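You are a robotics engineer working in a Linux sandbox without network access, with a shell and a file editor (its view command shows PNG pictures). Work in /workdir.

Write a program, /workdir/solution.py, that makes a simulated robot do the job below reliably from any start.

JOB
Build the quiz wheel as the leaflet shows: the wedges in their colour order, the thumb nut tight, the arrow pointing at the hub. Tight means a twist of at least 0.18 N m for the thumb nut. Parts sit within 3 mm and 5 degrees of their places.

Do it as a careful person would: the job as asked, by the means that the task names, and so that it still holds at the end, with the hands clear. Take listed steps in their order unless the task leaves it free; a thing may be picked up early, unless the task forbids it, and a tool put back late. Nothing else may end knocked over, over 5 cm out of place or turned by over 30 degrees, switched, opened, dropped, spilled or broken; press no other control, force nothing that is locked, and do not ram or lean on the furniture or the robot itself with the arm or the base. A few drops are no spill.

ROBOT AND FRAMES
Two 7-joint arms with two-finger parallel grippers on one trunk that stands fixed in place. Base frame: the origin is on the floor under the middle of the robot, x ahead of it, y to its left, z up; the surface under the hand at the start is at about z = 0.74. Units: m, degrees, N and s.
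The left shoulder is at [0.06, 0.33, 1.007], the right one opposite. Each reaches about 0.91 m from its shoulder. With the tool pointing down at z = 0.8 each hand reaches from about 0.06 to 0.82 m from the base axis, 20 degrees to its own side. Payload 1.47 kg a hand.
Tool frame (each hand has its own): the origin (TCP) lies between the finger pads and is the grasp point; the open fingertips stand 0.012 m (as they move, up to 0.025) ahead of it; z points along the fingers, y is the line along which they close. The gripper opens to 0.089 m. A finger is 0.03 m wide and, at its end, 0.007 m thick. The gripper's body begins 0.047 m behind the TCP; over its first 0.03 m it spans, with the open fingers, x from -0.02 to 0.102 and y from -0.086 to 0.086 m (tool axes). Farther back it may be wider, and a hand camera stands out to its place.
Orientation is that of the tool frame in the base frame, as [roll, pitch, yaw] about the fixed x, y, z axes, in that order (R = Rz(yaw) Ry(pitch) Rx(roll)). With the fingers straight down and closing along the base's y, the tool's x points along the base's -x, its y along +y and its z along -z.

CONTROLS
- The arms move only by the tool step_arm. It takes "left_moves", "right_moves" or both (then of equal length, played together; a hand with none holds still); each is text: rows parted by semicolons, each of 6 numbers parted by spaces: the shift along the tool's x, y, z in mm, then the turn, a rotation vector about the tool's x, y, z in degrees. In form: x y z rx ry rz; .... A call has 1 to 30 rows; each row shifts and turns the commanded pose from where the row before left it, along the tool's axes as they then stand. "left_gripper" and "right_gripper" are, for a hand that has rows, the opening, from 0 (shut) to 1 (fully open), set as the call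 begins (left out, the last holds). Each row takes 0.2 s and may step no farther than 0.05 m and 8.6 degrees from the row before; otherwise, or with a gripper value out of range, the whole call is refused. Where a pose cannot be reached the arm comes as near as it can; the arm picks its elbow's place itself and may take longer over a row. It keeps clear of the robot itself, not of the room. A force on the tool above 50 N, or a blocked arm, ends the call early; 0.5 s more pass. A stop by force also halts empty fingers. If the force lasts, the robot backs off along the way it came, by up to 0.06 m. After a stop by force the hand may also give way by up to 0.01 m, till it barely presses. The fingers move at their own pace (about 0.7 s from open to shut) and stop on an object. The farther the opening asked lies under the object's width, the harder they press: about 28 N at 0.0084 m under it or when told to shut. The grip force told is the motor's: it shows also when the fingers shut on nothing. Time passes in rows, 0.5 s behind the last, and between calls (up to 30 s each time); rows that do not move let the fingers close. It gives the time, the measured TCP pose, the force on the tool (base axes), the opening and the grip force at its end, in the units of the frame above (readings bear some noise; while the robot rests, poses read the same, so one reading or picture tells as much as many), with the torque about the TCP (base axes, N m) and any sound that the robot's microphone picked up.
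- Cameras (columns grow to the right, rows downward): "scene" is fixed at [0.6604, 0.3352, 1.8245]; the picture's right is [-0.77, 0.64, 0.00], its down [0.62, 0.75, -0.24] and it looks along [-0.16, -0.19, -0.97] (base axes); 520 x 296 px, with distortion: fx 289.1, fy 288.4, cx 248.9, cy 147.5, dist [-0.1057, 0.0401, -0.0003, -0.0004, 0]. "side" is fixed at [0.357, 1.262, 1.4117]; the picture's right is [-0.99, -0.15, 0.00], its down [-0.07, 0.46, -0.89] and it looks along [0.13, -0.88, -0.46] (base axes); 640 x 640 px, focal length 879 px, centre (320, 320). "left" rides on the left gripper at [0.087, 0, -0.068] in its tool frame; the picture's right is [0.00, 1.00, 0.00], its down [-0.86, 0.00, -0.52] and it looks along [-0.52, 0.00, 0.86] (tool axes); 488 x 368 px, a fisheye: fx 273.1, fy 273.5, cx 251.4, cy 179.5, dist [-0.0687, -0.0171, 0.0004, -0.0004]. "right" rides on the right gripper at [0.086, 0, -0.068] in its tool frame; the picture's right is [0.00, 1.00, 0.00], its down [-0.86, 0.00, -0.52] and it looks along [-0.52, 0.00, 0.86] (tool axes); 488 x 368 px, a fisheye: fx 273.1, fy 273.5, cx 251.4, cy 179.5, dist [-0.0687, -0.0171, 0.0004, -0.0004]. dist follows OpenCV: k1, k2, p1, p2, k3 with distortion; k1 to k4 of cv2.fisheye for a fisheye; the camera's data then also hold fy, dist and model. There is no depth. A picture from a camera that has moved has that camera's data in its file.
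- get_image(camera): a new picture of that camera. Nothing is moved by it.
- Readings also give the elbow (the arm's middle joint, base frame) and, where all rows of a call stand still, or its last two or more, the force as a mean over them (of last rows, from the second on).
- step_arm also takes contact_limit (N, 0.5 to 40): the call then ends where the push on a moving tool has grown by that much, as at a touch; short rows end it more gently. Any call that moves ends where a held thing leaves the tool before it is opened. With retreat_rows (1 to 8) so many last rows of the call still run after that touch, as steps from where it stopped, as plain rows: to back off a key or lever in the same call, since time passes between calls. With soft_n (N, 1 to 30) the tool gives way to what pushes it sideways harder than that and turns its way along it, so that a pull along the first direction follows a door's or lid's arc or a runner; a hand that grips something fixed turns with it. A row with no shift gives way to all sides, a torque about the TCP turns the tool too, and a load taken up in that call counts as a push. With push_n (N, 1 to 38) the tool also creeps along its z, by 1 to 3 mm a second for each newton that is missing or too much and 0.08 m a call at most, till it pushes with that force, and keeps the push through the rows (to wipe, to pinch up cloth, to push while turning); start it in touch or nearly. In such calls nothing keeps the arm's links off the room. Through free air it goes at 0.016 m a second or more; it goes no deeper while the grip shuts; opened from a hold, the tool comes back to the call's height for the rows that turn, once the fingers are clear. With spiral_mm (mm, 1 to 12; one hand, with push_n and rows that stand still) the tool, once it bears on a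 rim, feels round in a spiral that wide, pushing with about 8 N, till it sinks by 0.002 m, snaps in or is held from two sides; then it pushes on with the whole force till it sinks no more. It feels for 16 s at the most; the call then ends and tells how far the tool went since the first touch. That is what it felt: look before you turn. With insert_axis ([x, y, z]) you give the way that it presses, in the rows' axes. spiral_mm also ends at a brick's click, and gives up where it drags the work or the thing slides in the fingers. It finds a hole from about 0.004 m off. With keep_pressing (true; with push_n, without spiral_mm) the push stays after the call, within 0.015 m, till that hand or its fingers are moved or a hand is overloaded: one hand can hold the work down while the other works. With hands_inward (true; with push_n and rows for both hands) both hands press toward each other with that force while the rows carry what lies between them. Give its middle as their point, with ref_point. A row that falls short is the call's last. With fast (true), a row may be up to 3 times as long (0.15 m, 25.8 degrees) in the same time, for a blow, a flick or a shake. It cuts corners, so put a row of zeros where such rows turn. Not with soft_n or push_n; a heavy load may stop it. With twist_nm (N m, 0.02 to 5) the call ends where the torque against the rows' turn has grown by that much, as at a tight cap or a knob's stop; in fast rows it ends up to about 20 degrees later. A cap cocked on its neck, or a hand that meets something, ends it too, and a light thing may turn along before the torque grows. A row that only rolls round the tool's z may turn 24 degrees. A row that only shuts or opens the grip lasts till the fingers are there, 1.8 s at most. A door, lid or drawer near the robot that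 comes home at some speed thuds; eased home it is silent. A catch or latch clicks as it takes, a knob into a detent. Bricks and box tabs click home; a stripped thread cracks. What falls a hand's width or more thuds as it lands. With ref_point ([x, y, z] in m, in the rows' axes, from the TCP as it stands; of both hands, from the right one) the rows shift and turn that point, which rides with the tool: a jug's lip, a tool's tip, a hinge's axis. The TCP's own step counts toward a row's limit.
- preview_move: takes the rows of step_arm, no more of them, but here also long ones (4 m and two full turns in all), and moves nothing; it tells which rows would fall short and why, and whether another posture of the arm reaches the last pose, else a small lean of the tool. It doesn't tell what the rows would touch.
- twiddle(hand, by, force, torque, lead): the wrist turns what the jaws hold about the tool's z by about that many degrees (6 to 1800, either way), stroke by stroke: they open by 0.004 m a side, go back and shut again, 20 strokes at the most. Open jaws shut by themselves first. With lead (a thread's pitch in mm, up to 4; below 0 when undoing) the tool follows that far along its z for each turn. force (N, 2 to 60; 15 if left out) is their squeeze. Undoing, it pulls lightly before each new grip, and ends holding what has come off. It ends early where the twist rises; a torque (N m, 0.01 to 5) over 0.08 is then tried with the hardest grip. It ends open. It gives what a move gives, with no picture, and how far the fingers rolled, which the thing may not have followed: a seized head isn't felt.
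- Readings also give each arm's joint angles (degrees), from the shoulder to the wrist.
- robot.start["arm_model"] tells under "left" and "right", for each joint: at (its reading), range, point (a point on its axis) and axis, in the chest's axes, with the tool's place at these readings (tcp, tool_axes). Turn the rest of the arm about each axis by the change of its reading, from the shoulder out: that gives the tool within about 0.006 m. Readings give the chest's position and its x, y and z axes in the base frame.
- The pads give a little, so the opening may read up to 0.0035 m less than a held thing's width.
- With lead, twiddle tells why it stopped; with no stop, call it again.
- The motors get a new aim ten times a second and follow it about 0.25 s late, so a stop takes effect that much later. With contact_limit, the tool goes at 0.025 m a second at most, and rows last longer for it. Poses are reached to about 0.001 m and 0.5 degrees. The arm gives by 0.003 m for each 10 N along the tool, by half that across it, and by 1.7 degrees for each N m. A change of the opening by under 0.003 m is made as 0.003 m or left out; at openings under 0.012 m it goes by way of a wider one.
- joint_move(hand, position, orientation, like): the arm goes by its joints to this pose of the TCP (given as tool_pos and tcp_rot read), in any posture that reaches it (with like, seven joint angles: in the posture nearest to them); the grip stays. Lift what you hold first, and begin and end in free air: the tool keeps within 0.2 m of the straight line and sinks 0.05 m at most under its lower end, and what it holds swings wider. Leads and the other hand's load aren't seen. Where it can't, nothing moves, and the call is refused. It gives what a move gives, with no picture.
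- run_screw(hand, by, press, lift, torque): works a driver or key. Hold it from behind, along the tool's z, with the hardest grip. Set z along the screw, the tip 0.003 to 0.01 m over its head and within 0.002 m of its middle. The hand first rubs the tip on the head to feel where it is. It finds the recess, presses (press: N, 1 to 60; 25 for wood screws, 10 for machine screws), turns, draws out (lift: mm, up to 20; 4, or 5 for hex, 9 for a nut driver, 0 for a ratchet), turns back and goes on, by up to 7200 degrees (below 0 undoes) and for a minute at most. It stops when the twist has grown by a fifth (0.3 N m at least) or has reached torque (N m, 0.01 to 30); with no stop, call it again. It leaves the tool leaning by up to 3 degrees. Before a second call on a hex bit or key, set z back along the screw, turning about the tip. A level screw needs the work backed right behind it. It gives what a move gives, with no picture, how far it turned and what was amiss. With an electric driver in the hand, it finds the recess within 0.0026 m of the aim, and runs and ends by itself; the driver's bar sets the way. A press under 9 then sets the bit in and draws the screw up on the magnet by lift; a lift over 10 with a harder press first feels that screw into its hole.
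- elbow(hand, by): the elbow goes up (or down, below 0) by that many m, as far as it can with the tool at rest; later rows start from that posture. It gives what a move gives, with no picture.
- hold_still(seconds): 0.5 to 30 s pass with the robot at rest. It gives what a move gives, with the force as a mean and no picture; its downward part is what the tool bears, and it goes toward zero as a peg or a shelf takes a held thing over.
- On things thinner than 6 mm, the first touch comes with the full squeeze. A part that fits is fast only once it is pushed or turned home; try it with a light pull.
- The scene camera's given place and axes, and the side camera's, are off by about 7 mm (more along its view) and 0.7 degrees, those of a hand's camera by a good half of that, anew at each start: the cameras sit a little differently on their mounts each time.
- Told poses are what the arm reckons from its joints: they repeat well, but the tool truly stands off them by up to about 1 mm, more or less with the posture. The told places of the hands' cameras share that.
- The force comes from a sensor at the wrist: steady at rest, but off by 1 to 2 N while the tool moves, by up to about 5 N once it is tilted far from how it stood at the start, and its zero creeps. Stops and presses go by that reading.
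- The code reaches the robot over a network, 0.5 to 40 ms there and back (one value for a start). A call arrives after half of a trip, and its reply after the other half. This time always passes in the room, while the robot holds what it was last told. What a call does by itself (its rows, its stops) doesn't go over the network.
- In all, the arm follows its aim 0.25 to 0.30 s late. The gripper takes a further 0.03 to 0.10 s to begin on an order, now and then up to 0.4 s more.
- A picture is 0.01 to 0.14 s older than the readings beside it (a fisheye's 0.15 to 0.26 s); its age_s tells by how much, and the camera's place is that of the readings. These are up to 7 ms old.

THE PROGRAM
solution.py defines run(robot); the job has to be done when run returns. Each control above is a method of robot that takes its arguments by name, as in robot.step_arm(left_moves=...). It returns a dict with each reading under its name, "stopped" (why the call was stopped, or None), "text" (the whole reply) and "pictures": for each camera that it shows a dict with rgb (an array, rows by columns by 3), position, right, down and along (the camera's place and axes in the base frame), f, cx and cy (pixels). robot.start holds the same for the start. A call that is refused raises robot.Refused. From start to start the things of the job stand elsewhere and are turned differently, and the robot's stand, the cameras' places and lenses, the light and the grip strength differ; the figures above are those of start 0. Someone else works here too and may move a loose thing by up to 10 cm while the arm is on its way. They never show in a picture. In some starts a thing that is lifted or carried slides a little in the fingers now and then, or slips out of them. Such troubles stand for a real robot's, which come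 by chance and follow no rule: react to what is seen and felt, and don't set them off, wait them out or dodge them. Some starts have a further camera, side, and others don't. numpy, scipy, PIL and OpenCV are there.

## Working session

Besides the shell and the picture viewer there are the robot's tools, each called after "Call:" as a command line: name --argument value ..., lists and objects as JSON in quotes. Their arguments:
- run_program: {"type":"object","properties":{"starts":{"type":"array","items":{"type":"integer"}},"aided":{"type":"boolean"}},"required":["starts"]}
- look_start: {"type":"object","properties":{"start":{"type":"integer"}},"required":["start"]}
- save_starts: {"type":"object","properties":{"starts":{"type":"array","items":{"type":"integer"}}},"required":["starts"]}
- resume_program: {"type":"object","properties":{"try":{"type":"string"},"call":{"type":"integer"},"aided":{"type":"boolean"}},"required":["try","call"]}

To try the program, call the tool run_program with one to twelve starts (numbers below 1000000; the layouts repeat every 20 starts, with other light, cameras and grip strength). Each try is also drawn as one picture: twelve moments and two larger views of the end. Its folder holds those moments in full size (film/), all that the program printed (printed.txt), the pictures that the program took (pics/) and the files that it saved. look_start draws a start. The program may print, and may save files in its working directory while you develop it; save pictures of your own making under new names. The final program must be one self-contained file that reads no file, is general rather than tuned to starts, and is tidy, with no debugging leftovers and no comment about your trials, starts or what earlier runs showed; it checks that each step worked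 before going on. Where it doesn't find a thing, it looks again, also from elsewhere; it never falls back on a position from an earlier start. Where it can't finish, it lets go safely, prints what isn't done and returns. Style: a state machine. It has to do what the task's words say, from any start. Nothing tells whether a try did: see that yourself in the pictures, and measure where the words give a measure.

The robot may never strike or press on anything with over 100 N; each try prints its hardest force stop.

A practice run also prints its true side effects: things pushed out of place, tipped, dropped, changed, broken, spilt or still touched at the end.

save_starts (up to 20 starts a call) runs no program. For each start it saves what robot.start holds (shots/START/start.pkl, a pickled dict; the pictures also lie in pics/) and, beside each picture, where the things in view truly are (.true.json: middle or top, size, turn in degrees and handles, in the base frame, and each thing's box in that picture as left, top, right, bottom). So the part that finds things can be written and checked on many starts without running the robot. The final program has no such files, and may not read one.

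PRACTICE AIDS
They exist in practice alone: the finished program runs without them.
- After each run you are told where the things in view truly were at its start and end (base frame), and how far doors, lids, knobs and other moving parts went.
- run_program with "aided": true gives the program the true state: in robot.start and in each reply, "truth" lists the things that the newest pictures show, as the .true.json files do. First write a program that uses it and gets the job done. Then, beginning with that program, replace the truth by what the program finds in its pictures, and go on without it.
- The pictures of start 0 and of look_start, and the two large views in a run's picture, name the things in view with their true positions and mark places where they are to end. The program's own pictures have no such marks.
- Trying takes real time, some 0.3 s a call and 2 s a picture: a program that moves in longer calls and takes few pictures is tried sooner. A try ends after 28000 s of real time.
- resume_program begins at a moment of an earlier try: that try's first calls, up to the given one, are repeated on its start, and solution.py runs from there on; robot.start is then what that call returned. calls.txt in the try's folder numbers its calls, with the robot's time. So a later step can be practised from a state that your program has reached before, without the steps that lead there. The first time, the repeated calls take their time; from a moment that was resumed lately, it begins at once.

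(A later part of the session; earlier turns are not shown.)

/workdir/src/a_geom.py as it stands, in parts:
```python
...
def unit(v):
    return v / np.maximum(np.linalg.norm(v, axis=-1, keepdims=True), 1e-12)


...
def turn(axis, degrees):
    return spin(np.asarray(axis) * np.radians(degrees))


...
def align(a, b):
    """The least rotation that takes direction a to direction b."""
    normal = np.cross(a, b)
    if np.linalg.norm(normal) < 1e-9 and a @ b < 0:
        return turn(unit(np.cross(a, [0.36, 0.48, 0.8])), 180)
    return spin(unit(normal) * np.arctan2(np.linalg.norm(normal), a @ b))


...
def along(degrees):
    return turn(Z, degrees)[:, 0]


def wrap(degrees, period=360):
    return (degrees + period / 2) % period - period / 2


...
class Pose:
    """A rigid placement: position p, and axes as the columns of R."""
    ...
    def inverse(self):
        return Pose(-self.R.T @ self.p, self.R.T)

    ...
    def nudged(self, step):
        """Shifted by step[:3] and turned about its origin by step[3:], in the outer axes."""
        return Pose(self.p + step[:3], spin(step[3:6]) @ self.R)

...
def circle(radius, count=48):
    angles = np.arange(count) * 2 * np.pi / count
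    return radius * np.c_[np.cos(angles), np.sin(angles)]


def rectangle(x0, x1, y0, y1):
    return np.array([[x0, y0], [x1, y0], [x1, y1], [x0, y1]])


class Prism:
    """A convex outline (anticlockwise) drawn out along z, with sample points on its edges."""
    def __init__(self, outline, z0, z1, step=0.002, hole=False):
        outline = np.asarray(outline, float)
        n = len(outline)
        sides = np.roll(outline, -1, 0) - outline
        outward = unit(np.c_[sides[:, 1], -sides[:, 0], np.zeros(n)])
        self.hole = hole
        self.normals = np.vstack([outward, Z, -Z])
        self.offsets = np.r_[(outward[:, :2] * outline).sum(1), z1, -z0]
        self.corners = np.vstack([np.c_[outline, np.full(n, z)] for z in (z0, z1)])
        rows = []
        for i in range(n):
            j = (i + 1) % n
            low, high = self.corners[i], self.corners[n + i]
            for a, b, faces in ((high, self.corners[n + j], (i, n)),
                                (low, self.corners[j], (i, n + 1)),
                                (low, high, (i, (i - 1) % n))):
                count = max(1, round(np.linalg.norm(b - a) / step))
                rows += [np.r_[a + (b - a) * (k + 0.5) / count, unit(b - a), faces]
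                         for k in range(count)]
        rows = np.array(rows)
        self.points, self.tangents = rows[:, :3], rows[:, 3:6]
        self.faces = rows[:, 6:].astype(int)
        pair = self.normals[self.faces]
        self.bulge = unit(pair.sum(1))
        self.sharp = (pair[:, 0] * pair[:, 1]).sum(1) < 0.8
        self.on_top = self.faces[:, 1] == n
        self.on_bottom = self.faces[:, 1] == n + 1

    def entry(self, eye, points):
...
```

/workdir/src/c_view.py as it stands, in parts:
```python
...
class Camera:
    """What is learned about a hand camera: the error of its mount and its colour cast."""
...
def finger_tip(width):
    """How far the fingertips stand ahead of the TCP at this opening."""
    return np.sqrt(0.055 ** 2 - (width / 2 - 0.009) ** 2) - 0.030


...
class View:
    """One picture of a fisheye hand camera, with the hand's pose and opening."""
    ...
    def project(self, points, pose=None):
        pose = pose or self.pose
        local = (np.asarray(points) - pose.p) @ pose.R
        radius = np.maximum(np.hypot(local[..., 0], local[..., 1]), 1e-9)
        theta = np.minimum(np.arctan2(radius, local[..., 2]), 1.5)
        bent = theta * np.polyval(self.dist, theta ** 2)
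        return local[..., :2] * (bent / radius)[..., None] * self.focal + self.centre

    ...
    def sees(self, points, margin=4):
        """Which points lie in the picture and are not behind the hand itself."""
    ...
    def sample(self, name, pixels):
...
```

```bash
cd /workdir; cat > src/d_fit.py <<'E'


# ---------------------------------------------------------------- fitting shapes to pictures

# Hue, the hue's half width, and the saturations between which a colour fades in.
COLOURS = {"red": (358, 13, 0.35, 0.6), "orange": (21, 10, 0.55, 0.75),
           "yellow": (47, 8, 0.6, 0.8), "green": (130, 35, 0.25, 0.5),
           "blue": (224, 22, 0.3, 0.55), "wood": (36, 14, 0.1, 0.25)}


def ramp(value, low, high):
    return np.clip((value - low) / (high - low), 0, 1)


def colour_score(rgb, name):
    """From 0 to 1, how well each pixel shows the named colour."""
    hsv = cv2.cvtColor(cv2.GaussianBlur(rgb, (0, 0), 0.6), cv2.COLOR_RGB2HSV)
    hue, saturation, value = np.moveaxis(hsv, -1, 0)
    if name == "black":
        score = ramp(value, 85, 55) * ramp(saturation * value, 28, 16)
    elif name == "pale":
        score = ramp(value, 35, 60) * ramp(saturation, 0.28, 0.16)
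    else:
        middle, spread, low, high = COLOURS[name]
        score = (ramp(np.abs(wrap(hue - middle)), spread + 3, spread - 3)
                 * ramp(saturation, low, high) * ramp(value, 15, 35))
    return score.astype(np.float32)


class Shape:
    """A part as prisms. Its colour helps to tell its edges from others: by "outline" only
    those against the background count, by "top" only those of its top faces."""

    def __init__(self, prisms, colour, edges, caps=()):
        self.prisms, self.colour, self.edges = prisms, colour, edges
        self.solids = [prism for prism in prisms if not prism.hole] + list(caps)

    def entry(self, pose, eye, points):
        back = pose.inverse()
        return np.min([solid.entry(back(eye), back(points)) for solid in self.solids], 0)

    def corners(self, pose):
        return pose(np.vstack([solid.corners for solid in self.solids]))

    def contour(self, pose, view, others=()):
        """Visible edge points in the shape's own frame, with their pixels and outward normals."""
        eye = pose.inverse()(view.pose.p)
        found = []
        for prism in self.prisms:
            facing = (prism.normals @ eye > prism.offsets)[prism.faces]
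            outline = facing.sum(1) == 1
            if prism.hole:
                keep = prism.on_top & facing[:, 1]
            elif self.edges == "top":
                keep = prism.on_top & facing[:, 1]
            elif self.edges == "outline":
                keep = outline
            else:
                keep = outline | (facing.all(1) & prism.sharp)
            points, tangents = prism.points[keep], prism.tangents[keep]
            across = unit(np.cross(tangents, points - eye))
            outward = np.where(prism.on_top[keep, None] & facing[keep, 1:],
                               prism.normals[prism.faces[keep, 0]], prism.bulge[keep])
            if not prism.hole:
                side = np.where(outline[keep, None], prism.bulge[keep], outward - Z)
            else:
                side = Z - outward
            across *= np.where((across * side).sum(1) < 0, -1, 1)[:, None]
            if prism.hole:
                across *= np.where((across * outward).sum(1) > 0, -1, 1)[:, None]
            free = np.ones(len(points), bool)
            for solid in self.solids:
                if solid is not prism and not prism.hole:
                    limit = np.inf if self.edges == "outline" else 0.995
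                    for shift in (-0.0012, 0.0012):
                        free &= solid.entry(eye, points + shift * across) >= limit
            found.append(np.c_[points, tangents, across][free])
        found = np.vstack(found)
        world = pose(found[:, :3])
        if len(found):
            free = view.sees(world)
            for shape, where in others:
                free &= shape.entry(where, view.pose.p, world) > 0.995
            found, world = found[free], world[free]
        pixels = view.project(world)
        tangent = view.project(world + 1e-4 * found[:, 3:6] @ pose.R.T) - pixels
        across = view.project(world + 1e-4 * found[:, 6:9] @ pose.R.T) - pixels
        normals = unit(tangent[:, ::-1] * [1, -1])
        normals *= np.sign((normals * across).sum(1))[:, None]
        return found[:, :3], pixels, normals


def find_edges(view, shape, pixels, normals, reach):
    """Offset of the likeliest edge along each normal, in pixels, and how clear it is."""
    steps = np.arange(-reach - 3, reach + 3.1, 0.5)
    lines = pixels[:, None] + steps[None, :, None] * normals[:, None]
    aside = normals[:, None, ::-1] * [1, -1]
    profile = sum(view.sample("rgb", lines + k * aside) for k in (-1, 0, 1)) / 3
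    slope = ndimage.gaussian_filter1d(profile, 1.4, axis=1, order=1) * 2
    level = ndimage.gaussian_filter1d(profile.max(2), 3, axis=1)
    strength = np.linalg.norm(slope, axis=2) * np.sqrt(120 / (level + 20))
    colour = view.sample(shape.colour, lines)
    inside, outside = colour[:, 2:-10], colour[:, 10:-2]
    if shape.edges == "outline":
        gate = np.maximum(inside, colour[:, :-12]) * (1 - np.minimum(outside, colour[:, 12:]))
    else:
        gate = inside * (1 - 0.5 * outside)
    middle, before, after = strength[:, 6:-6], strength[:, 5:-7], strength[:, 7:-5]
    clearness = (middle >= before) * (middle > after) * gate * np.sqrt(middle)
    best = np.argmax(clearness * np.exp(-0.5 * (steps[6:-6] / reach) ** 2), 1)
    pick = np.arange(len(pixels)), best
    bend = np.minimum(before[pick] - 2 * middle[pick] + after[pick], -1e-6)
    offset = steps[6:-6][best] + np.clip(0.25 * (before[pick] - after[pick]) / bend, -0.25, 0.25)
    return offset, ramp(clearness[pick], 0.7, 2.0)


class Fit:
    """A fitted pose, and the share of the shape's visible edges that the pictures bear out."""

    def __init__(self, pose, support, count, scatter):
        self.pose, self.support, self.count, self.scatter = pose, support, count, scatter


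def match_edges(shape, pose, views, reach, others):
    matches = []
    for view in views:
        points, pixels, normals = shape.contour(pose, view, others)
        if len(points):
            offset, weight = find_edges(view, shape, pixels, normals, reach)
            matches.append((view, points, pixels + offset[:, None] * normals, normals, weight))
    return matches


def solve(residuals, weights, start, prior, spread, scale):
    """Robust Gauss-Newton steps on residuals(x), with x drawn toward prior by spread."""
    x = np.array(start, float)
    base = residuals(x)
    jacobian = np.stack([(residuals(x + 1e-6 * e) - base) / 1e-6 for e in np.eye(len(x))], 1)
    stiffness = 1 / np.asarray(spread, float) ** 2
    step = np.zeros(len(x))
    for _ in range(5):
        w = weights / (1 + ((base + jacobian @ step) / scale) ** 2) ** 2 / max(scale, 1) ** 2
        step = -np.linalg.solve(jacobian.T @ (w[:, None] * jacobian) + np.diag(stiffness),
                                jacobian.T @ (w * base) + stiffness * (x - prior))
    return x + step


def fit_shape(shape, guess, views, spread, reaches=(8, 5, 3, 2, 2), others=()):
    """Move a shape from guess till its edges meet those in the views. spread holds how far
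    it may be off: x, y, z in metres, then degrees about x, y, z."""
    spread = np.r_[spread[:3], np.radians(spread[3:]), 0.15]
    x = np.zeros(7)
    for reach in reaches:
        matches = match_edges(shape, guess.nudged(x), views, reach, others)
        if not matches:
            return Fit(guess, 0.0, 0, 9.0)

        def residuals(v):
            pose = guess.nudged(v)
            return np.concatenate([((view.project(pose(points)) - seen) * normals).sum(1) + v[6]
                                   for view, points, seen, normals, _ in matches])

        weights = np.concatenate([match[4] for match in matches])
        x = solve(residuals, weights, x, np.zeros(7), spread, reach / 2)
    errors = np.abs(residuals(x))
    near = weights * ramp(errors, 1.4, 0.7)
    scatter = np.sqrt((near * errors ** 2).sum() / max(near.sum(), 1e-6))
    return Fit(guess.nudged(x), near.mean(), len(errors), scatter)


def calibrate(camera, views, things):
    """Find the camera's mount error together with the poses of level things, given as
    (shape, pose), that stand still in all the views. Gives the poses and their support."""
    free = [0, 1, 2, 5]
    spread = np.r_[[0.004] * 3, [0.008] * 3, [0.02, 0.02, 0.01, 0.2, 0.2] * len(things)]
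    x = np.r_[camera.error, np.zeros(5 * len(things))]

    def placed(v, i):
        step = np.zeros(6)
        step[free] = v[6 + 5 * i:10 + 5 * i]
        return things[i][1].nudged(step)

    for reach in (14, 10, 7, 5, 3, 2, 2):
        matches = [(i, match) for i, (shape, _) in enumerate(things)
                   for match in match_edges(shape, placed(x, i), views, reach, ())]

        def residuals(v):
            mount = Pose().nudged(v[:6])
            return np.concatenate([
                ((view.project(placed(v, i)(points), view.told @ mount) - seen) * normals).sum(1)
                + v[10 + 5 * i] for i, (view, points, seen, normals, _) in matches])

        weights = np.concatenate([match[4] for _, match in matches])
        x = solve(residuals, weights, x, np.zeros(len(x)), spread, reach / 2)
        camera.error = x[:6]
    near = weights * ramp(np.abs(residuals(x)), 1.4, 0.7)
    return [placed(x, i) for i in range(len(things))], near.mean()
E
cat > lib.py <<'E'
import pickle, json, glob, os
for f in sorted(glob.glob('/workdir/src/[a-f]_*.py')): exec(compile(open(f).read(),f,'exec'))
np.set_printoptions(precision=2,suppress=True,linewidth=170)
def rpose(r,h): return Pose(r[h+'_tool_pos'],Rotation.from_euler('xyz',r[h+'_tcp_rot'],degrees=True).as_matrix())
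def white(v):
    im=v.raw; mx=im.max(2); mn=im.min(2); m=(mx>90)&(mx<250)&(mn>0.75*mx)
    return 1/np.median(im[m]/im[m].mean(1,keepdims=True),0)
def loadlog(run):
    L=pickle.load(open(run+'/log.pkl','rb')); cams={'left':Camera(),'right':Camera()}; V=[]; T={}
    for tag,h,r,rr in L:
        v=View(r['pictures'][h],cams[h],rpose(rr,h),rr[h+'_grip_width']); v.tag=tag; v.h=h
        if not hasattr(cams[h],'set'): cams[h].gain=white(v); cams[h].set=1
        V.append(v)
        for t in r.get('truth',[]): T.setdefault(t['name'],{})[tuple(t['centre'])]=t
    return V,cams,{k:list(v.values()) for k,v in T.items()}
def draw(v,things,z=2,box=None,reach=3,others=()):
    im=cv2.resize(v.raw[:,:,::-1].astype(np.uint8),None,fx=z,fy=z,interpolation=cv2.INTER_CUBIC); P=[]
    for shape,pose in things:
        pts,px,n=shape.contour(pose,v,others)
        if not len(pts): continue
        o,w=find_edges(v,shape,px,n,reach); P.append(px)
        for a,b,c in zip(px,px+o[:,None]*n,w):
            f=lambda q:tuple(int(round(x)) for x in ((q+0.5)*z-0.5)*8)
            cv2.circle(im,f(a),6,(0,255,0) if c>0.5 else (0,0,255),-1,cv2.LINE_AA,3)
            if c>0.5: cv2.line(im,f(a),f(b),(255,0,255),1,cv2.LINE_AA,3)
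    if box:
        c=(np.vstack(P).min(0)+np.vstack(P).max(0))/2 if P else v.centre
        im=cv2.getRectSubPix(im,(box*z,box*z),tuple(float(round(x)) for x in c*z))
    return im
def sheet(ims,n,name='v/a.png'):
    ims=list(ims)
    while len(ims)%n: ims.append(ims[0]*0)
    cv2.imwrite(name,np.vstack([np.hstack(ims[i:i+n]) for i in range(0,len(ims),n)]))
E
cat > t1.py <<'E'
exec(open('lib.py').read())
for run,n in (('runs/005_start6',13),('runs/004_start13',7)):
    V,cams,T=loadlog(run)
    t=T['quiz wheel base'][0]
    BASE=Shape([Prism(rectangle(-.13,.13,-.085,.085),-0.025,0,step=0.004)],'wood','top')
    g=Pose(t['centre'][:2]+[0.765],turn(Z,t['yaw']+90))
    vs=[v for i,v in enumerate(V[:n]) if i!=7]
    (p,),sup=calibrate(cams['right'],vs,[(BASE,g)])
    print(cams['right'].error*1000,p.p*1000,p.yaw,sup)
    for v in vs:
        f=fit_shape(BASE,p,[v],[.01,.01,.00001,.001,.001,5],(3,2,2)); print((f.pose.p-p.p)*1000,round(f.support,2),f.count,round(f.scatter,2))
    if n==13: sheet([draw(v,[(BASE,p)],1.3) for v in vs[:6]],3)
E
python3 t1.py
```

```text
[ 0.01 -0.66  4.98 -0.39 -1.67 -5.03] [503.44  -3.92 762.07] -2.9695746152567004 0.988598049854144
[0.5  0.06 0.  ] 0.99 214 0.24
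[ 0.07 -0.08 -0.  ] 0.98 214 0.16
[ 0.02 -0.02 -0.  ] 1.0 214 0.15
[ 0.03  1.86 -0.  ] 0.98 214 0.42
[ 0.03 -0.05 -0.  ] 1.0 202 0.14
[ 0.02  0.01 -0.  ] 1.0 197 0.16
[ 0.18  0.06 -0.  ] 0.98 214 0.2
[ 0.13  0.08 -0.  ] 1.0 185 0.16
[-0.24 -0.07 -0.  ] 1.0 181 0.19
[-0.11 -0.08 -0.  ] 1.0 175 0.2
[-0.14  0.05 -0.  ] 0.98 170 0.17
[-0.11 -0.08 -0.  ] 1.0 100 0.17
[ 1.22  0.04  0.08  0.88 -3.44 -3.94] [415.69  48.22 761.18] 0.18447541681845872 0.9552880200120444
[ 0.42 -0.12  0.  ] 0.99 214 0.24
[0.06 0.01 0.  ] 0.98 214 0.16
[-0.24  0.01  0.  ] 1.0 214 0.18
[-0.17  1.6   0.  ] 0.95 214 0.41
[ 0.24 -0.02 -0.  ] 1.0 201 0.18
[-0.14 -0.06  0.  ] 1.0 193 0.16
[ 0.08  0.21 -0.  ] 0.94 214 0.2
```

View /workdir/v/a.png

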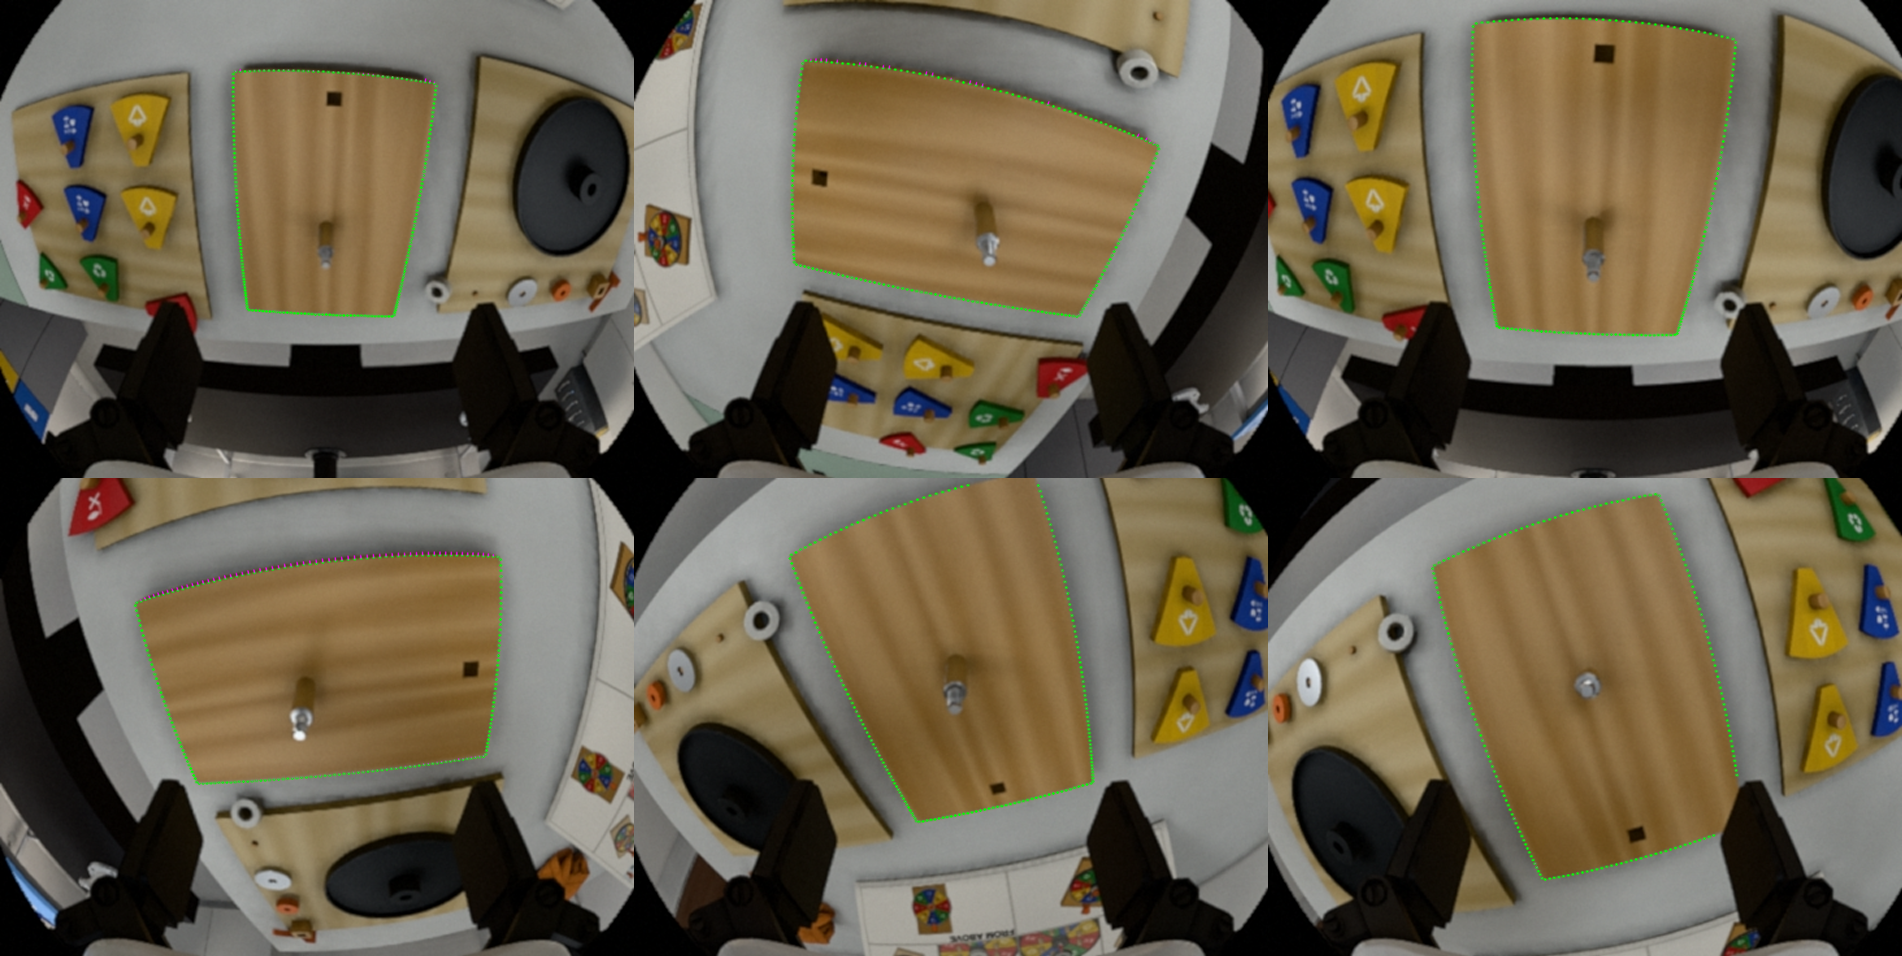

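```bash
cd /workdir; python3 - <<'E'
s=open('src/d_fit.py').read()
old=s[s.index("            facing = (prism.normals @ eye"):s.index("            free = np.ones(len(points), bool)")]
new='''            ahead = (prism.normals @ eye - prism.offsets)[prism.faces]
            facing = ahead > 0
            outline = facing.sum(1) == 1
            sight = np.linalg.norm(prism.points - eye, axis=1)
            side_pixels = view.focal[0] * prism.height * ahead[:, 0] / sight ** 2
            rim = prism.on_top & facing[:, 1]
            if prism.hole:
                keep = rim
            elif self.edges == "outline":
                keep = outline
            else:
                keep = rim & ((side_pixels < 0.4) | (side_pixels > 4))
                if self.edges == "all":
                    keep |= outline & ~rim & (side_pixels > 0.4) | outline & prism.upright
            points, tangents = prism.points[keep], prism.tangents[keep]
            across = unit(np.cross(tangents, points - eye))
            side = np.where(outline[:, None], prism.bulge, prism.normals[prism.faces[:, 0]])
            if prism.hole:
                side = -prism.normals[prism.faces[:, 0]]
            across *= np.where((across * side[keep]).sum(1) < 0, -1, 1)[:, None]
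'''
s=s.replace(old,new)
s=s.replace('''those against the background count, by "top" only those of its top faces."""''','''those against the background count, by "top" those of its top faces, by "all" both."""''')
open('src/d_fit.py','w').write(s)
s=open('src/a_geom.py').read()
s=s.replace("        self.sharp = (pair[:, 0] * pair[:, 1]).sum(1) < 0.8\n","").replace("        self.on_bottom = self.faces[:, 1] == n + 1\n","        self.upright = self.faces[:, 1] < n\n")
s=s.replace("        pair = self.normals[self.faces]\n        self.bulge = unit(pair.sum(1))\n","        self.bulge = unit(self.normals[self.faces].sum(1))\n")
s=s.replace("self.hole = hole","self.hole, self.height = hole, z1 - z0")
open('src/a_geom.py','w').write(s)
E
cat >> lib.py <<'E'
def fitdims(make,d0,poses,views,spread,dsp,reaches=(8,5,3,3,2,2,2),bias=0.05):
    "joint fit of dims (mm) and poses; make(d,i)"
    from scipy.spatial import cKDTree
    nd=len(d0); n=len(poses); x=np.r_[np.zeros(6*n),np.array(d0)/1000,0]; prior=x.copy()
    sp=np.r_[list(np.r_[spread[:3],np.radians(spread[3:])])*n,np.ones(nd)*dsp/1000,bias]
    for reach in reaches:
        M=[];D=[]
        for i,g in enumerate(poses):
            sh=make(x[6*n:-1],i); ms=match_edges(sh,g.nudged(x[6*i:6*i+6]),views,reach,())
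            allp=lambda s:np.vstack([np.c_[p.points,p.faces+100*k] for k,p in enumerate(s.prisms)])
            A=allp(sh); tg=np.vstack([p.tangents for p in sh.prisms]); J=[]
            for e in np.eye(nd):
                B=allp(make(x[6*n:-1]+e*1e-5,i)); dd=B[cKDTree(B).query(A)[1],:3]-A[:,:3]; J.append((dd-tg*(dd*tg).sum(1)[:,None])/1e-5)
            J=np.stack(J,2); tr=cKDTree(A[:,:3])
            M+=[(i,m,J[tr.query(m[1])[1]]) for m in ms]
        dc=x[6*n:-1].copy()
        res=lambda v:np.concatenate([((m[0].project(poses[i].nudged(v[6*i:6*i+6])(m[1]+J@(v[6*n:-1]-dc)))-m[2])*m[3]).sum(1)+v[-1] for i,m,J in M])
        w=np.concatenate([m[4] for i,m,J in M]); x=solve(res,w,x,prior,sp,reach/2)
    r=res(x); print('dims',x[6*n:-1]*1000,'bias',round(x[-1],2),'sup',(w*(abs(r)<1)).mean().round(2),'mad',np.median(abs(r)).round(2))
    return x[6*n:-1],[g.nudged(x[6*i:6*i+6]) for i,g in enumerate(poses)]
E
cat > t1.py <<'E'
exec(open('lib.py').read())
V,cams,T=loadlog('runs/005_start6')
t=T['quiz wheel base'][0]
BASE=Shape([Prism(rectangle(-.13,.13,-.085,.085),-0.022,0,step=0.004)],'wood','top')
g=Pose(t['centre'][:2]+[0.762],turn(Z,t['yaw']+90))
vs=[v for i,v in enumerate(V[:13]) if i!=7]
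(p,),sup=calibrate(cams['right'],vs,[(BASE,g)])
print(cams['right'].error*1000,p.p*1000,p.yaw,sup)
mk=lambda d,i:Shape([Prism(rectangle(-d[0],d[0],-d[1],d[1]),-0.022,0,step=0.004),Prism(rectangle(d[2]-d[3],d[2]+d[3],-d[4],d[4]),-0.02,0,step=0.001,hole=True)],'wood','top')
d,(q,)=fitdims(mk,[130,85,110,6.5,6.5],[p],vs,[.01,.01,.01,.01,.01,3],5); print(q.p*1000)
ims=[draw(V[11],[(mk(d,0),q)],3)[310:790,510:990]]
for i in (5,8,10):
  for x0 in (0,): pass
# axle overlay
def ax(v,x0,z=3):
    im=cv2.resize(v.raw[:,:,::-1].astype(np.uint8),None,fx=z,fy=z,interpolation=cv2.INTER_CUBIC)
    for r,h in ((0.006,0),(0.006,0.043),(0.0035,0.061)):
        for a in v.project(p(np.c_[circle(r,16)+[x0,0],np.full(16,h)])): cv2.circle(im,tuple(int(x) for x in ((a+.5)*z-.5)*8),6,(0,255,0),-1,cv2.LINE_AA,3)
    return im[310:790,510:990]
ims+=[ax(V[i],-0.015) for i in (7,8,5)]
sheet(ims,4)
E
python3 t1.py
```

```text
[-0.04 -0.61  5.05 -0.04 -1.51 -5.  ] [503.43  -3.9  762.12] -2.9672344661071755 0.9956394000748401
dims [129.8   84.75 106.8    6.     6.02] bias -0.01 sup 1.0 mad 0.12
[503.45  -3.9  762.1 ]
```

View /workdir/v/a.png

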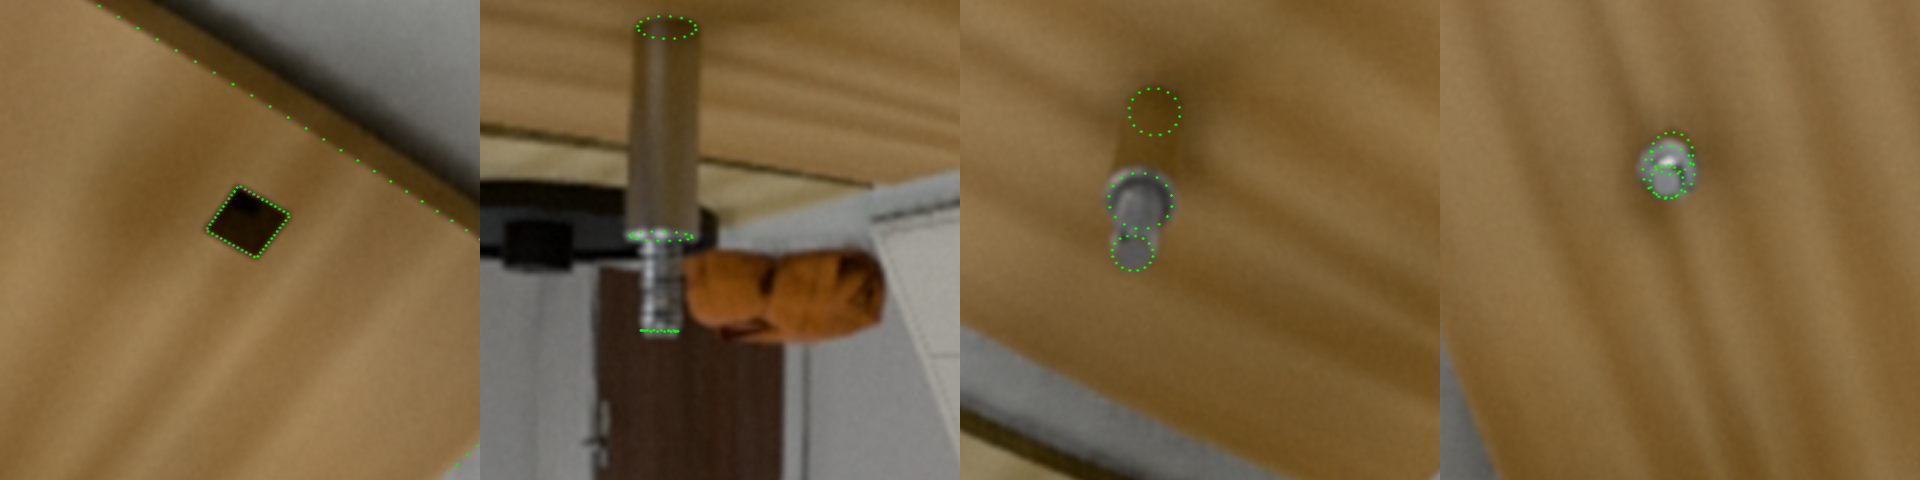

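```bash
cd /workdir; cat > t1.py <<'E'
exec(open('lib.py').read())
V,cams,T=loadlog('runs/005_start6')
cams['right'].error=np.array([-0.04,-0.61,5.05,-0.04,-1.51,-5.])/1000
def ring(col,ed): return lambda d,i:Shape([Prism(circle(d[0],40),-d[2],0,step=.002),Prism(circle(d[1],20),-d[2],0,step=.002,hole=True)],col,ed)
ims=[]
vs=lambda n:[v for v in V if v.tag==n][1:]
S=[.01,.01,.01,15,15,.01]
c=np.array(T['bearing collar'][0]['centre']); n=unit(np.array([0,np.sin(.66),np.cos(.66)]))
mk=ring('pale','all'); d,(q,)=fitdims(mk,[15,7.5,12],[Pose(c+n*.006,align(Z,n))],vs('bearing collar'),S,2); print(q.p*1000,q.R[:,2],q.tilt)
ims+=[draw(v,[(mk(d,0),q)],3,120) for v in vs('bearing collar')[1:3]]
c=np.array(T['hub disc'][0]['centre'])
d,(q,)=fitdims(mk,[23,4.5,8.5],[Pose(c+Z*.0045)],vs('hub disc'),S,2); print(q.p*1000,q.tilt)
ims+=[draw(v,[(mk(d,0),q)],3,120) for v in vs('hub disc')[1:3]]
c=np.array(T['thumb nut'][0]['centre']); mk=ring('orange','all')
d,(q,)=fitdims(mk,[16,4,16],[Pose(c+Z*.008)],vs('thumb nut'),S,2); print(q.p*1000,q.tilt)
ims+=[draw(v,[(mk(d,0),q)],3,120) for v in vs('thumb nut')[1:3]]
c=np.array(T['wheel dish'][0]['centre'])
mk=lambda d,i:Shape([Prism(circle(d[0],120),0,d[1],step=.004)],'black','outline')
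d,(q,)=fitdims(mk,[100,14],[Pose(c-Z*.015)],vs('wheel dish'),[.01,.01,.0001,.01,.01,.01],2); print(q.p*1000,q.tilt)
dq=q
for v in vs('wheel dish')[1:3]:
    im=cv2.resize(np.clip(v.raw[:,:,::-1]*3.5,0,255).astype(np.uint8),None,fx=2,fy=2,interpolation=cv2.INTER_CUBIC)
    for r,h in ((0.02,0.03),(0.0075,0.03),(0.02,0.004),(0.096,d[1]),(0.096,0.004)):
        for a in v.project(dq(np.c_[circle(r,24),np.full(24,h)])): cv2.circle(im,tuple(int(x) for x in ((a+.5)*2-.5)*8),6,(0,255,0),-1,cv2.LINE_AA,3)
    cv2.imwrite(f'v/d{len(ims)}.png',im[40:620,130:870]); ims.append(None)
sheet([i for i in ims if i is not None],6)
sheet([cv2.imread(f'v/d{i}.png') for i in (6,7)],2,'v/b.png')
# wedges
def wedge_outline(d):
    rin,rout,gap=d[:3]
    a=np.radians(22.5); ao=a-np.arcsin(gap/rout); t=np.linspace(-ao,ao,9)
    yi=rin*np.tan(a)-gap/np.cos(a)
    return np.vstack([[rin,-yi],np.c_[np.cos(t),np.sin(t)]*rout,[rin,yi]])
def mkw(d,i): return Shape([Prism(wedge_outline(d),0,d[3],step=.003)],W[i]['name'].split()[0],'outline',caps=[Prism(circle(0.007,12)+[0.048,0],0.01,0.026)])
W=[t for k in T if k.endswith('wedge') for t in T[k]]
P=[Pose(np.array(t['centre'])-Z*.013-along(t['yaw']+90)*0.058,turn(Z,t['yaw']+90)) for t in W]
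wv=[v for v in V if v.tag=='w']
P,sup=calibrate(cams['left'],wv,[(mkw([.021,.095,.0004,.01],i),P[i]) for i in range(8)]); print(cams['left'].error*1000,sup,[round(p.p[2]*1000,1) for p in P])
d,P=fitdims(mkw,[21,95,0.4,10],P,wv,[.01,.01,.01,.01,.01,5],3,bias=0.3); print([round(p.p[2]*1000,1) for p in P],np.ptp(wedge_outline(d),axis=0)*1000)
def mkw2(d,i): return Shape([Prism(wedge_outline(d),0,d[3],step=.003)],W[i]['name'].split()[0],'all',caps=[Prism(circle(0.007,12)+[0.048,0],0.01,0.026)])
d,P=fitdims(mkw2,d*1000,P,wv,[.01,.01,.01,.01,.01,5],3,(3,2,2,2),bias=0.3); print([round(p.p[2]*1000,1) for p in P],np.ptp(wedge_outline(d),axis=0)*1000)
pickle.dump((cams['left'].error,d,[(p.p,p.R) for p in P]),open('v/w.pkl','wb'))
mk=lambda d,i:Shape([Prism(circle(d[0],24)+[d[1],0],0.01,d[2],step=.002)],'wood','top')
dk,Pk=fitdims(mk,[6.5,48,26],P,wv,[1e-5,1e-5,1e-5,.01,.01,.01],4,(4,3,2,2,2))
sheet([draw(v,[(mkw2(d,i),P[i]) for i in range(8)]+[(mk(dk,i),P[i]) for i in range(8)],2) for v in wv[5:8:2]],2,'v/c.png')
E
python3 t1.py
```

```text
dims [15.08  7.04 10.73] bias 0.01 sup 0.8 mad 0.3
[ 400.74 -129.66  758.23] [0.01 0.6  0.8 ] 36.974662398719225
dims [22.79  4.58  6.95] bias 0.02 sup 0.64 mad 0.57
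[ 392.22 -252.63  760.67] 0.3962189891480445
dims [15.56  4.03 11.3 ] bias -0.0 sup 0.94 mad 0.25
[ 392.35 -322.82  767.95] 0.7881269053125953
dims [99.68 13.11] bias 0.0 sup 0.93 mad 0.23
[ 550.53 -292.7   752.09] 0.0008224294081853262
[ 2.36 -0.66 -5.61  2.56  1.99  6.14] 0.927681979432662 [np.float64(747.0), np.float64(747.3), np.float64(747.2), np.float64(747.2), np.float64(747.8), np.float64(747.3), np.float64(747.7), np.float64(747.7)]
dims [19.48 93.46 -0.28  9.49] bias -0.29 sup 0.93 mad 0.2
[np.float64(747.3), np.float64(747.6), np.float64(747.6), np.float64(747.5), np.float64(748.0), np.float64(747.4), np.float64(747.9), np.float64(747.9)] [73.97 72.05]
dims [18.9  92.82 -0.44  9.18] bias -0.12 sup 0.88 mad 0.2
[np.float64(747.4), np.float64(747.7), np.float64(747.7), np.float64(747.6), np.float64(748.0), np.float64(747.6), np.float64(748.0), np.float64(747.9)] [73.92 71.85]
dims [ 6.35 47.27 25.35] bias -0.02 sup 0.83 mad 0.33
```

View /workdir/v/a.png

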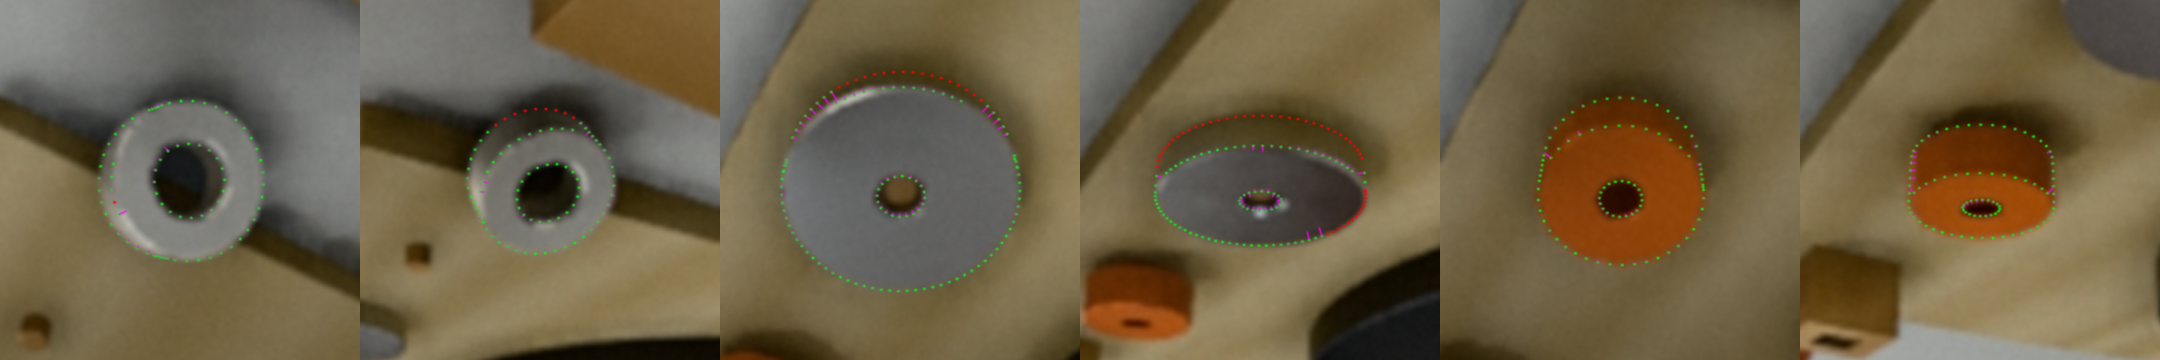

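View /workdir/v/b.png

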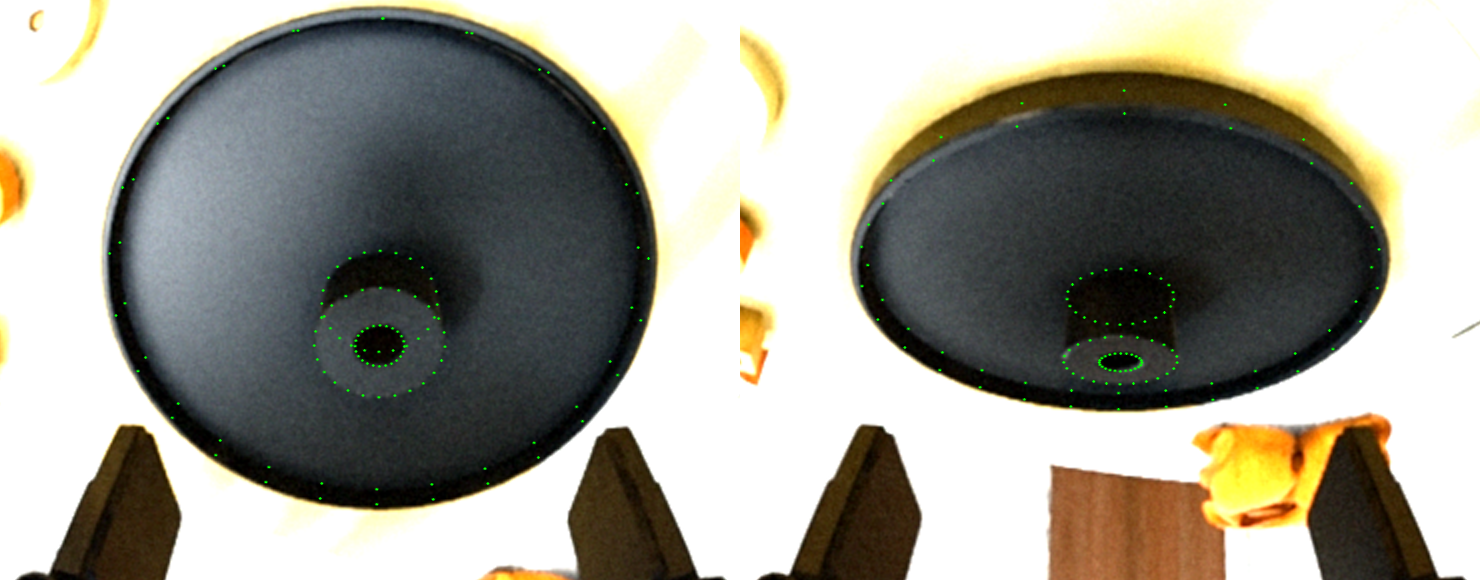

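View /workdir/v/c.png

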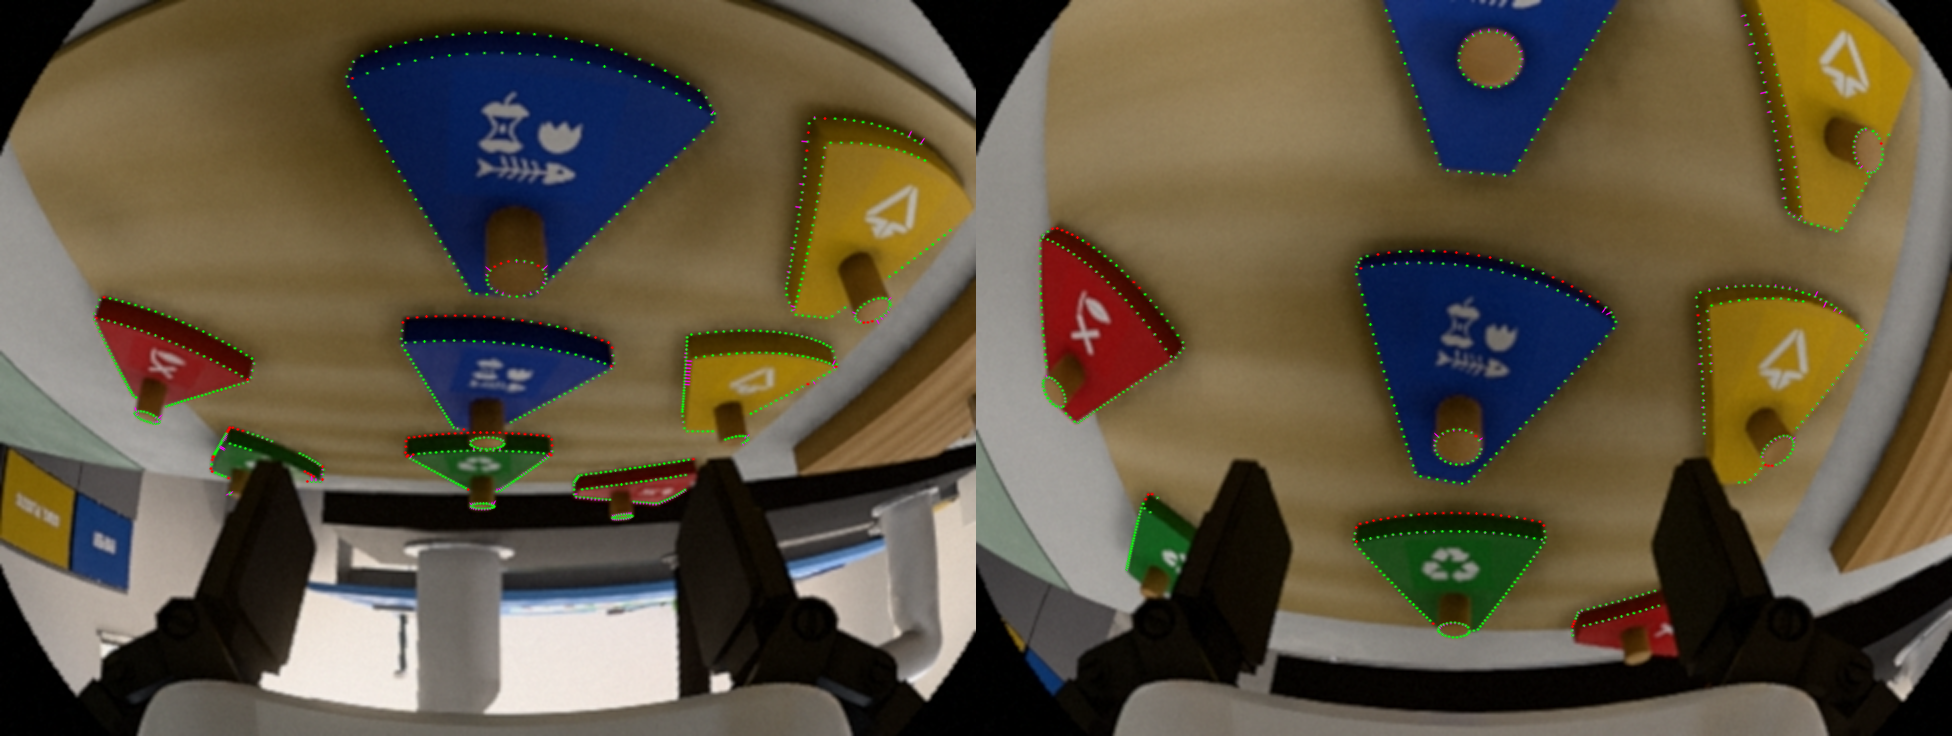

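```bash
cd /workdir
cat > t1.py <<'E'
exec(open('lib.py').read())
V,cams,T=loadlog('runs/005_start6')
cams['right'].error=np.array([-0.04,-0.61,5.05,-0.04,-1.51,-5.])/1000
vs=[v for v in V if v.tag=='arrow pointer'][1:]
def mk(d,i):
    a,b,s,t,w,wt,h,H=d
    return Shape([Prism(rectangle(-a,a,-a,a),-.04,h,step=.002),Prism([[-b,-w],[s,-w],[t,-wt],[t,wt],[s,w],[-b,w]],h,H,step=.002)],'orange','outline')
d0=np.array([5.7,8,8,42,14,1.5,26,34])
c=np.array(T['arrow pointer'][0]['centre']); best=[]
sh=mk(d0/1000,0)
for yaw in range(0,360,30):
  for roll in (0,180):
    R=turn(Z,yaw)@turn(Y,90)@turn(Z,90+roll)
    g=Pose(c-R@[.017,0,-.003],R); f=fit_shape(sh,g,vs,[.01,.01,.005,20,20,20],(14,10,8,5,3,2)); best.append((f.support,f))
f=max(best,key=lambda x:x[0])[1]; print(f.support,f.pose.tilt)
d,(q,)=fitdims(mk,d0,[f.pose],vs,[.01,.01,.01,5,5,5],4,bias=0.01); print(q.R,q.p*1000)
ims=[draw(v,[(mk(d,0),q)],3,160) for v in vs[:3]]
v=vs[0]
im=cv2.resize(np.clip(v.raw[:,:,::-1]*2,0,255).astype(np.uint8),None,fx=2,fy=2,interpolation=cv2.INTER_CUBIC)
sheet(ims,3)
ims=[]
cams['left'].error=pickle.load(open('v/w.pkl','rb'))[0]
L=pickle.load(open('runs/005_start6/log.pkl','rb'))
for i in (55,56,57):
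    v=V[i]; w=L[i][3]['left_grip_width']; print(w,finger_tip(w))
    im=cv2.resize(np.clip(v.raw[:,:,::-1]*2.2,0,255).astype(np.uint8),None,fx=3,fy=3,interpolation=cv2.INTER_CUBIC)
    tip=finger_tip(w)
    for sg in (-1,1):
        P=[[x,sg*(w/2+y),z] for x in (-.015,.015) for y in (0,.007) for z in (tip,tip-.01,tip-.02,tip-.03,tip-.04,tip-.05)]
        for a in v.project(v.tool(np.array(P))): cv2.circle(im,tuple(int(x) for x in ((a+.5)*3-.5)*8),12,(0,255,0),-1,cv2.LINE_AA,3)
    ims.append(im[560:1104,160:800] if i<57 else im[560:1104,430:1070])
sheet(ims,3,'v/b.png')
print((V[55].tool.inverse()@V[55].told).p*1000,(V[3].tool.inverse()@V[3].told).p*1000,(V[3].tool.inverse()@V[3].told).R)
E
python3 t1.py
```

```text
0.6796031375543093 98.366804688285
dims [ 5.87  7.66  5.83 41.35 13.73  0.1  21.09 32.63] bias -0.0 sup 0.89 mad 0.26
[[-0.62  0.14  0.77]
 [-0.69  0.36 -0.63]
 [-0.36 -0.92 -0.13]] [ 374.37 -444.68  759.59]
0.0888 0.012093229859444145
0.044 0.023441556863549554
0.0 0.024258639865002145
[ 85.42  -0.66 -68.75] [ 85.75   0.64 -68.2 ] [[ 0.   -0.86 -0.52]
 [ 1.    0.   -0.  ]
 [ 0.   -0.52  0.86]]
```

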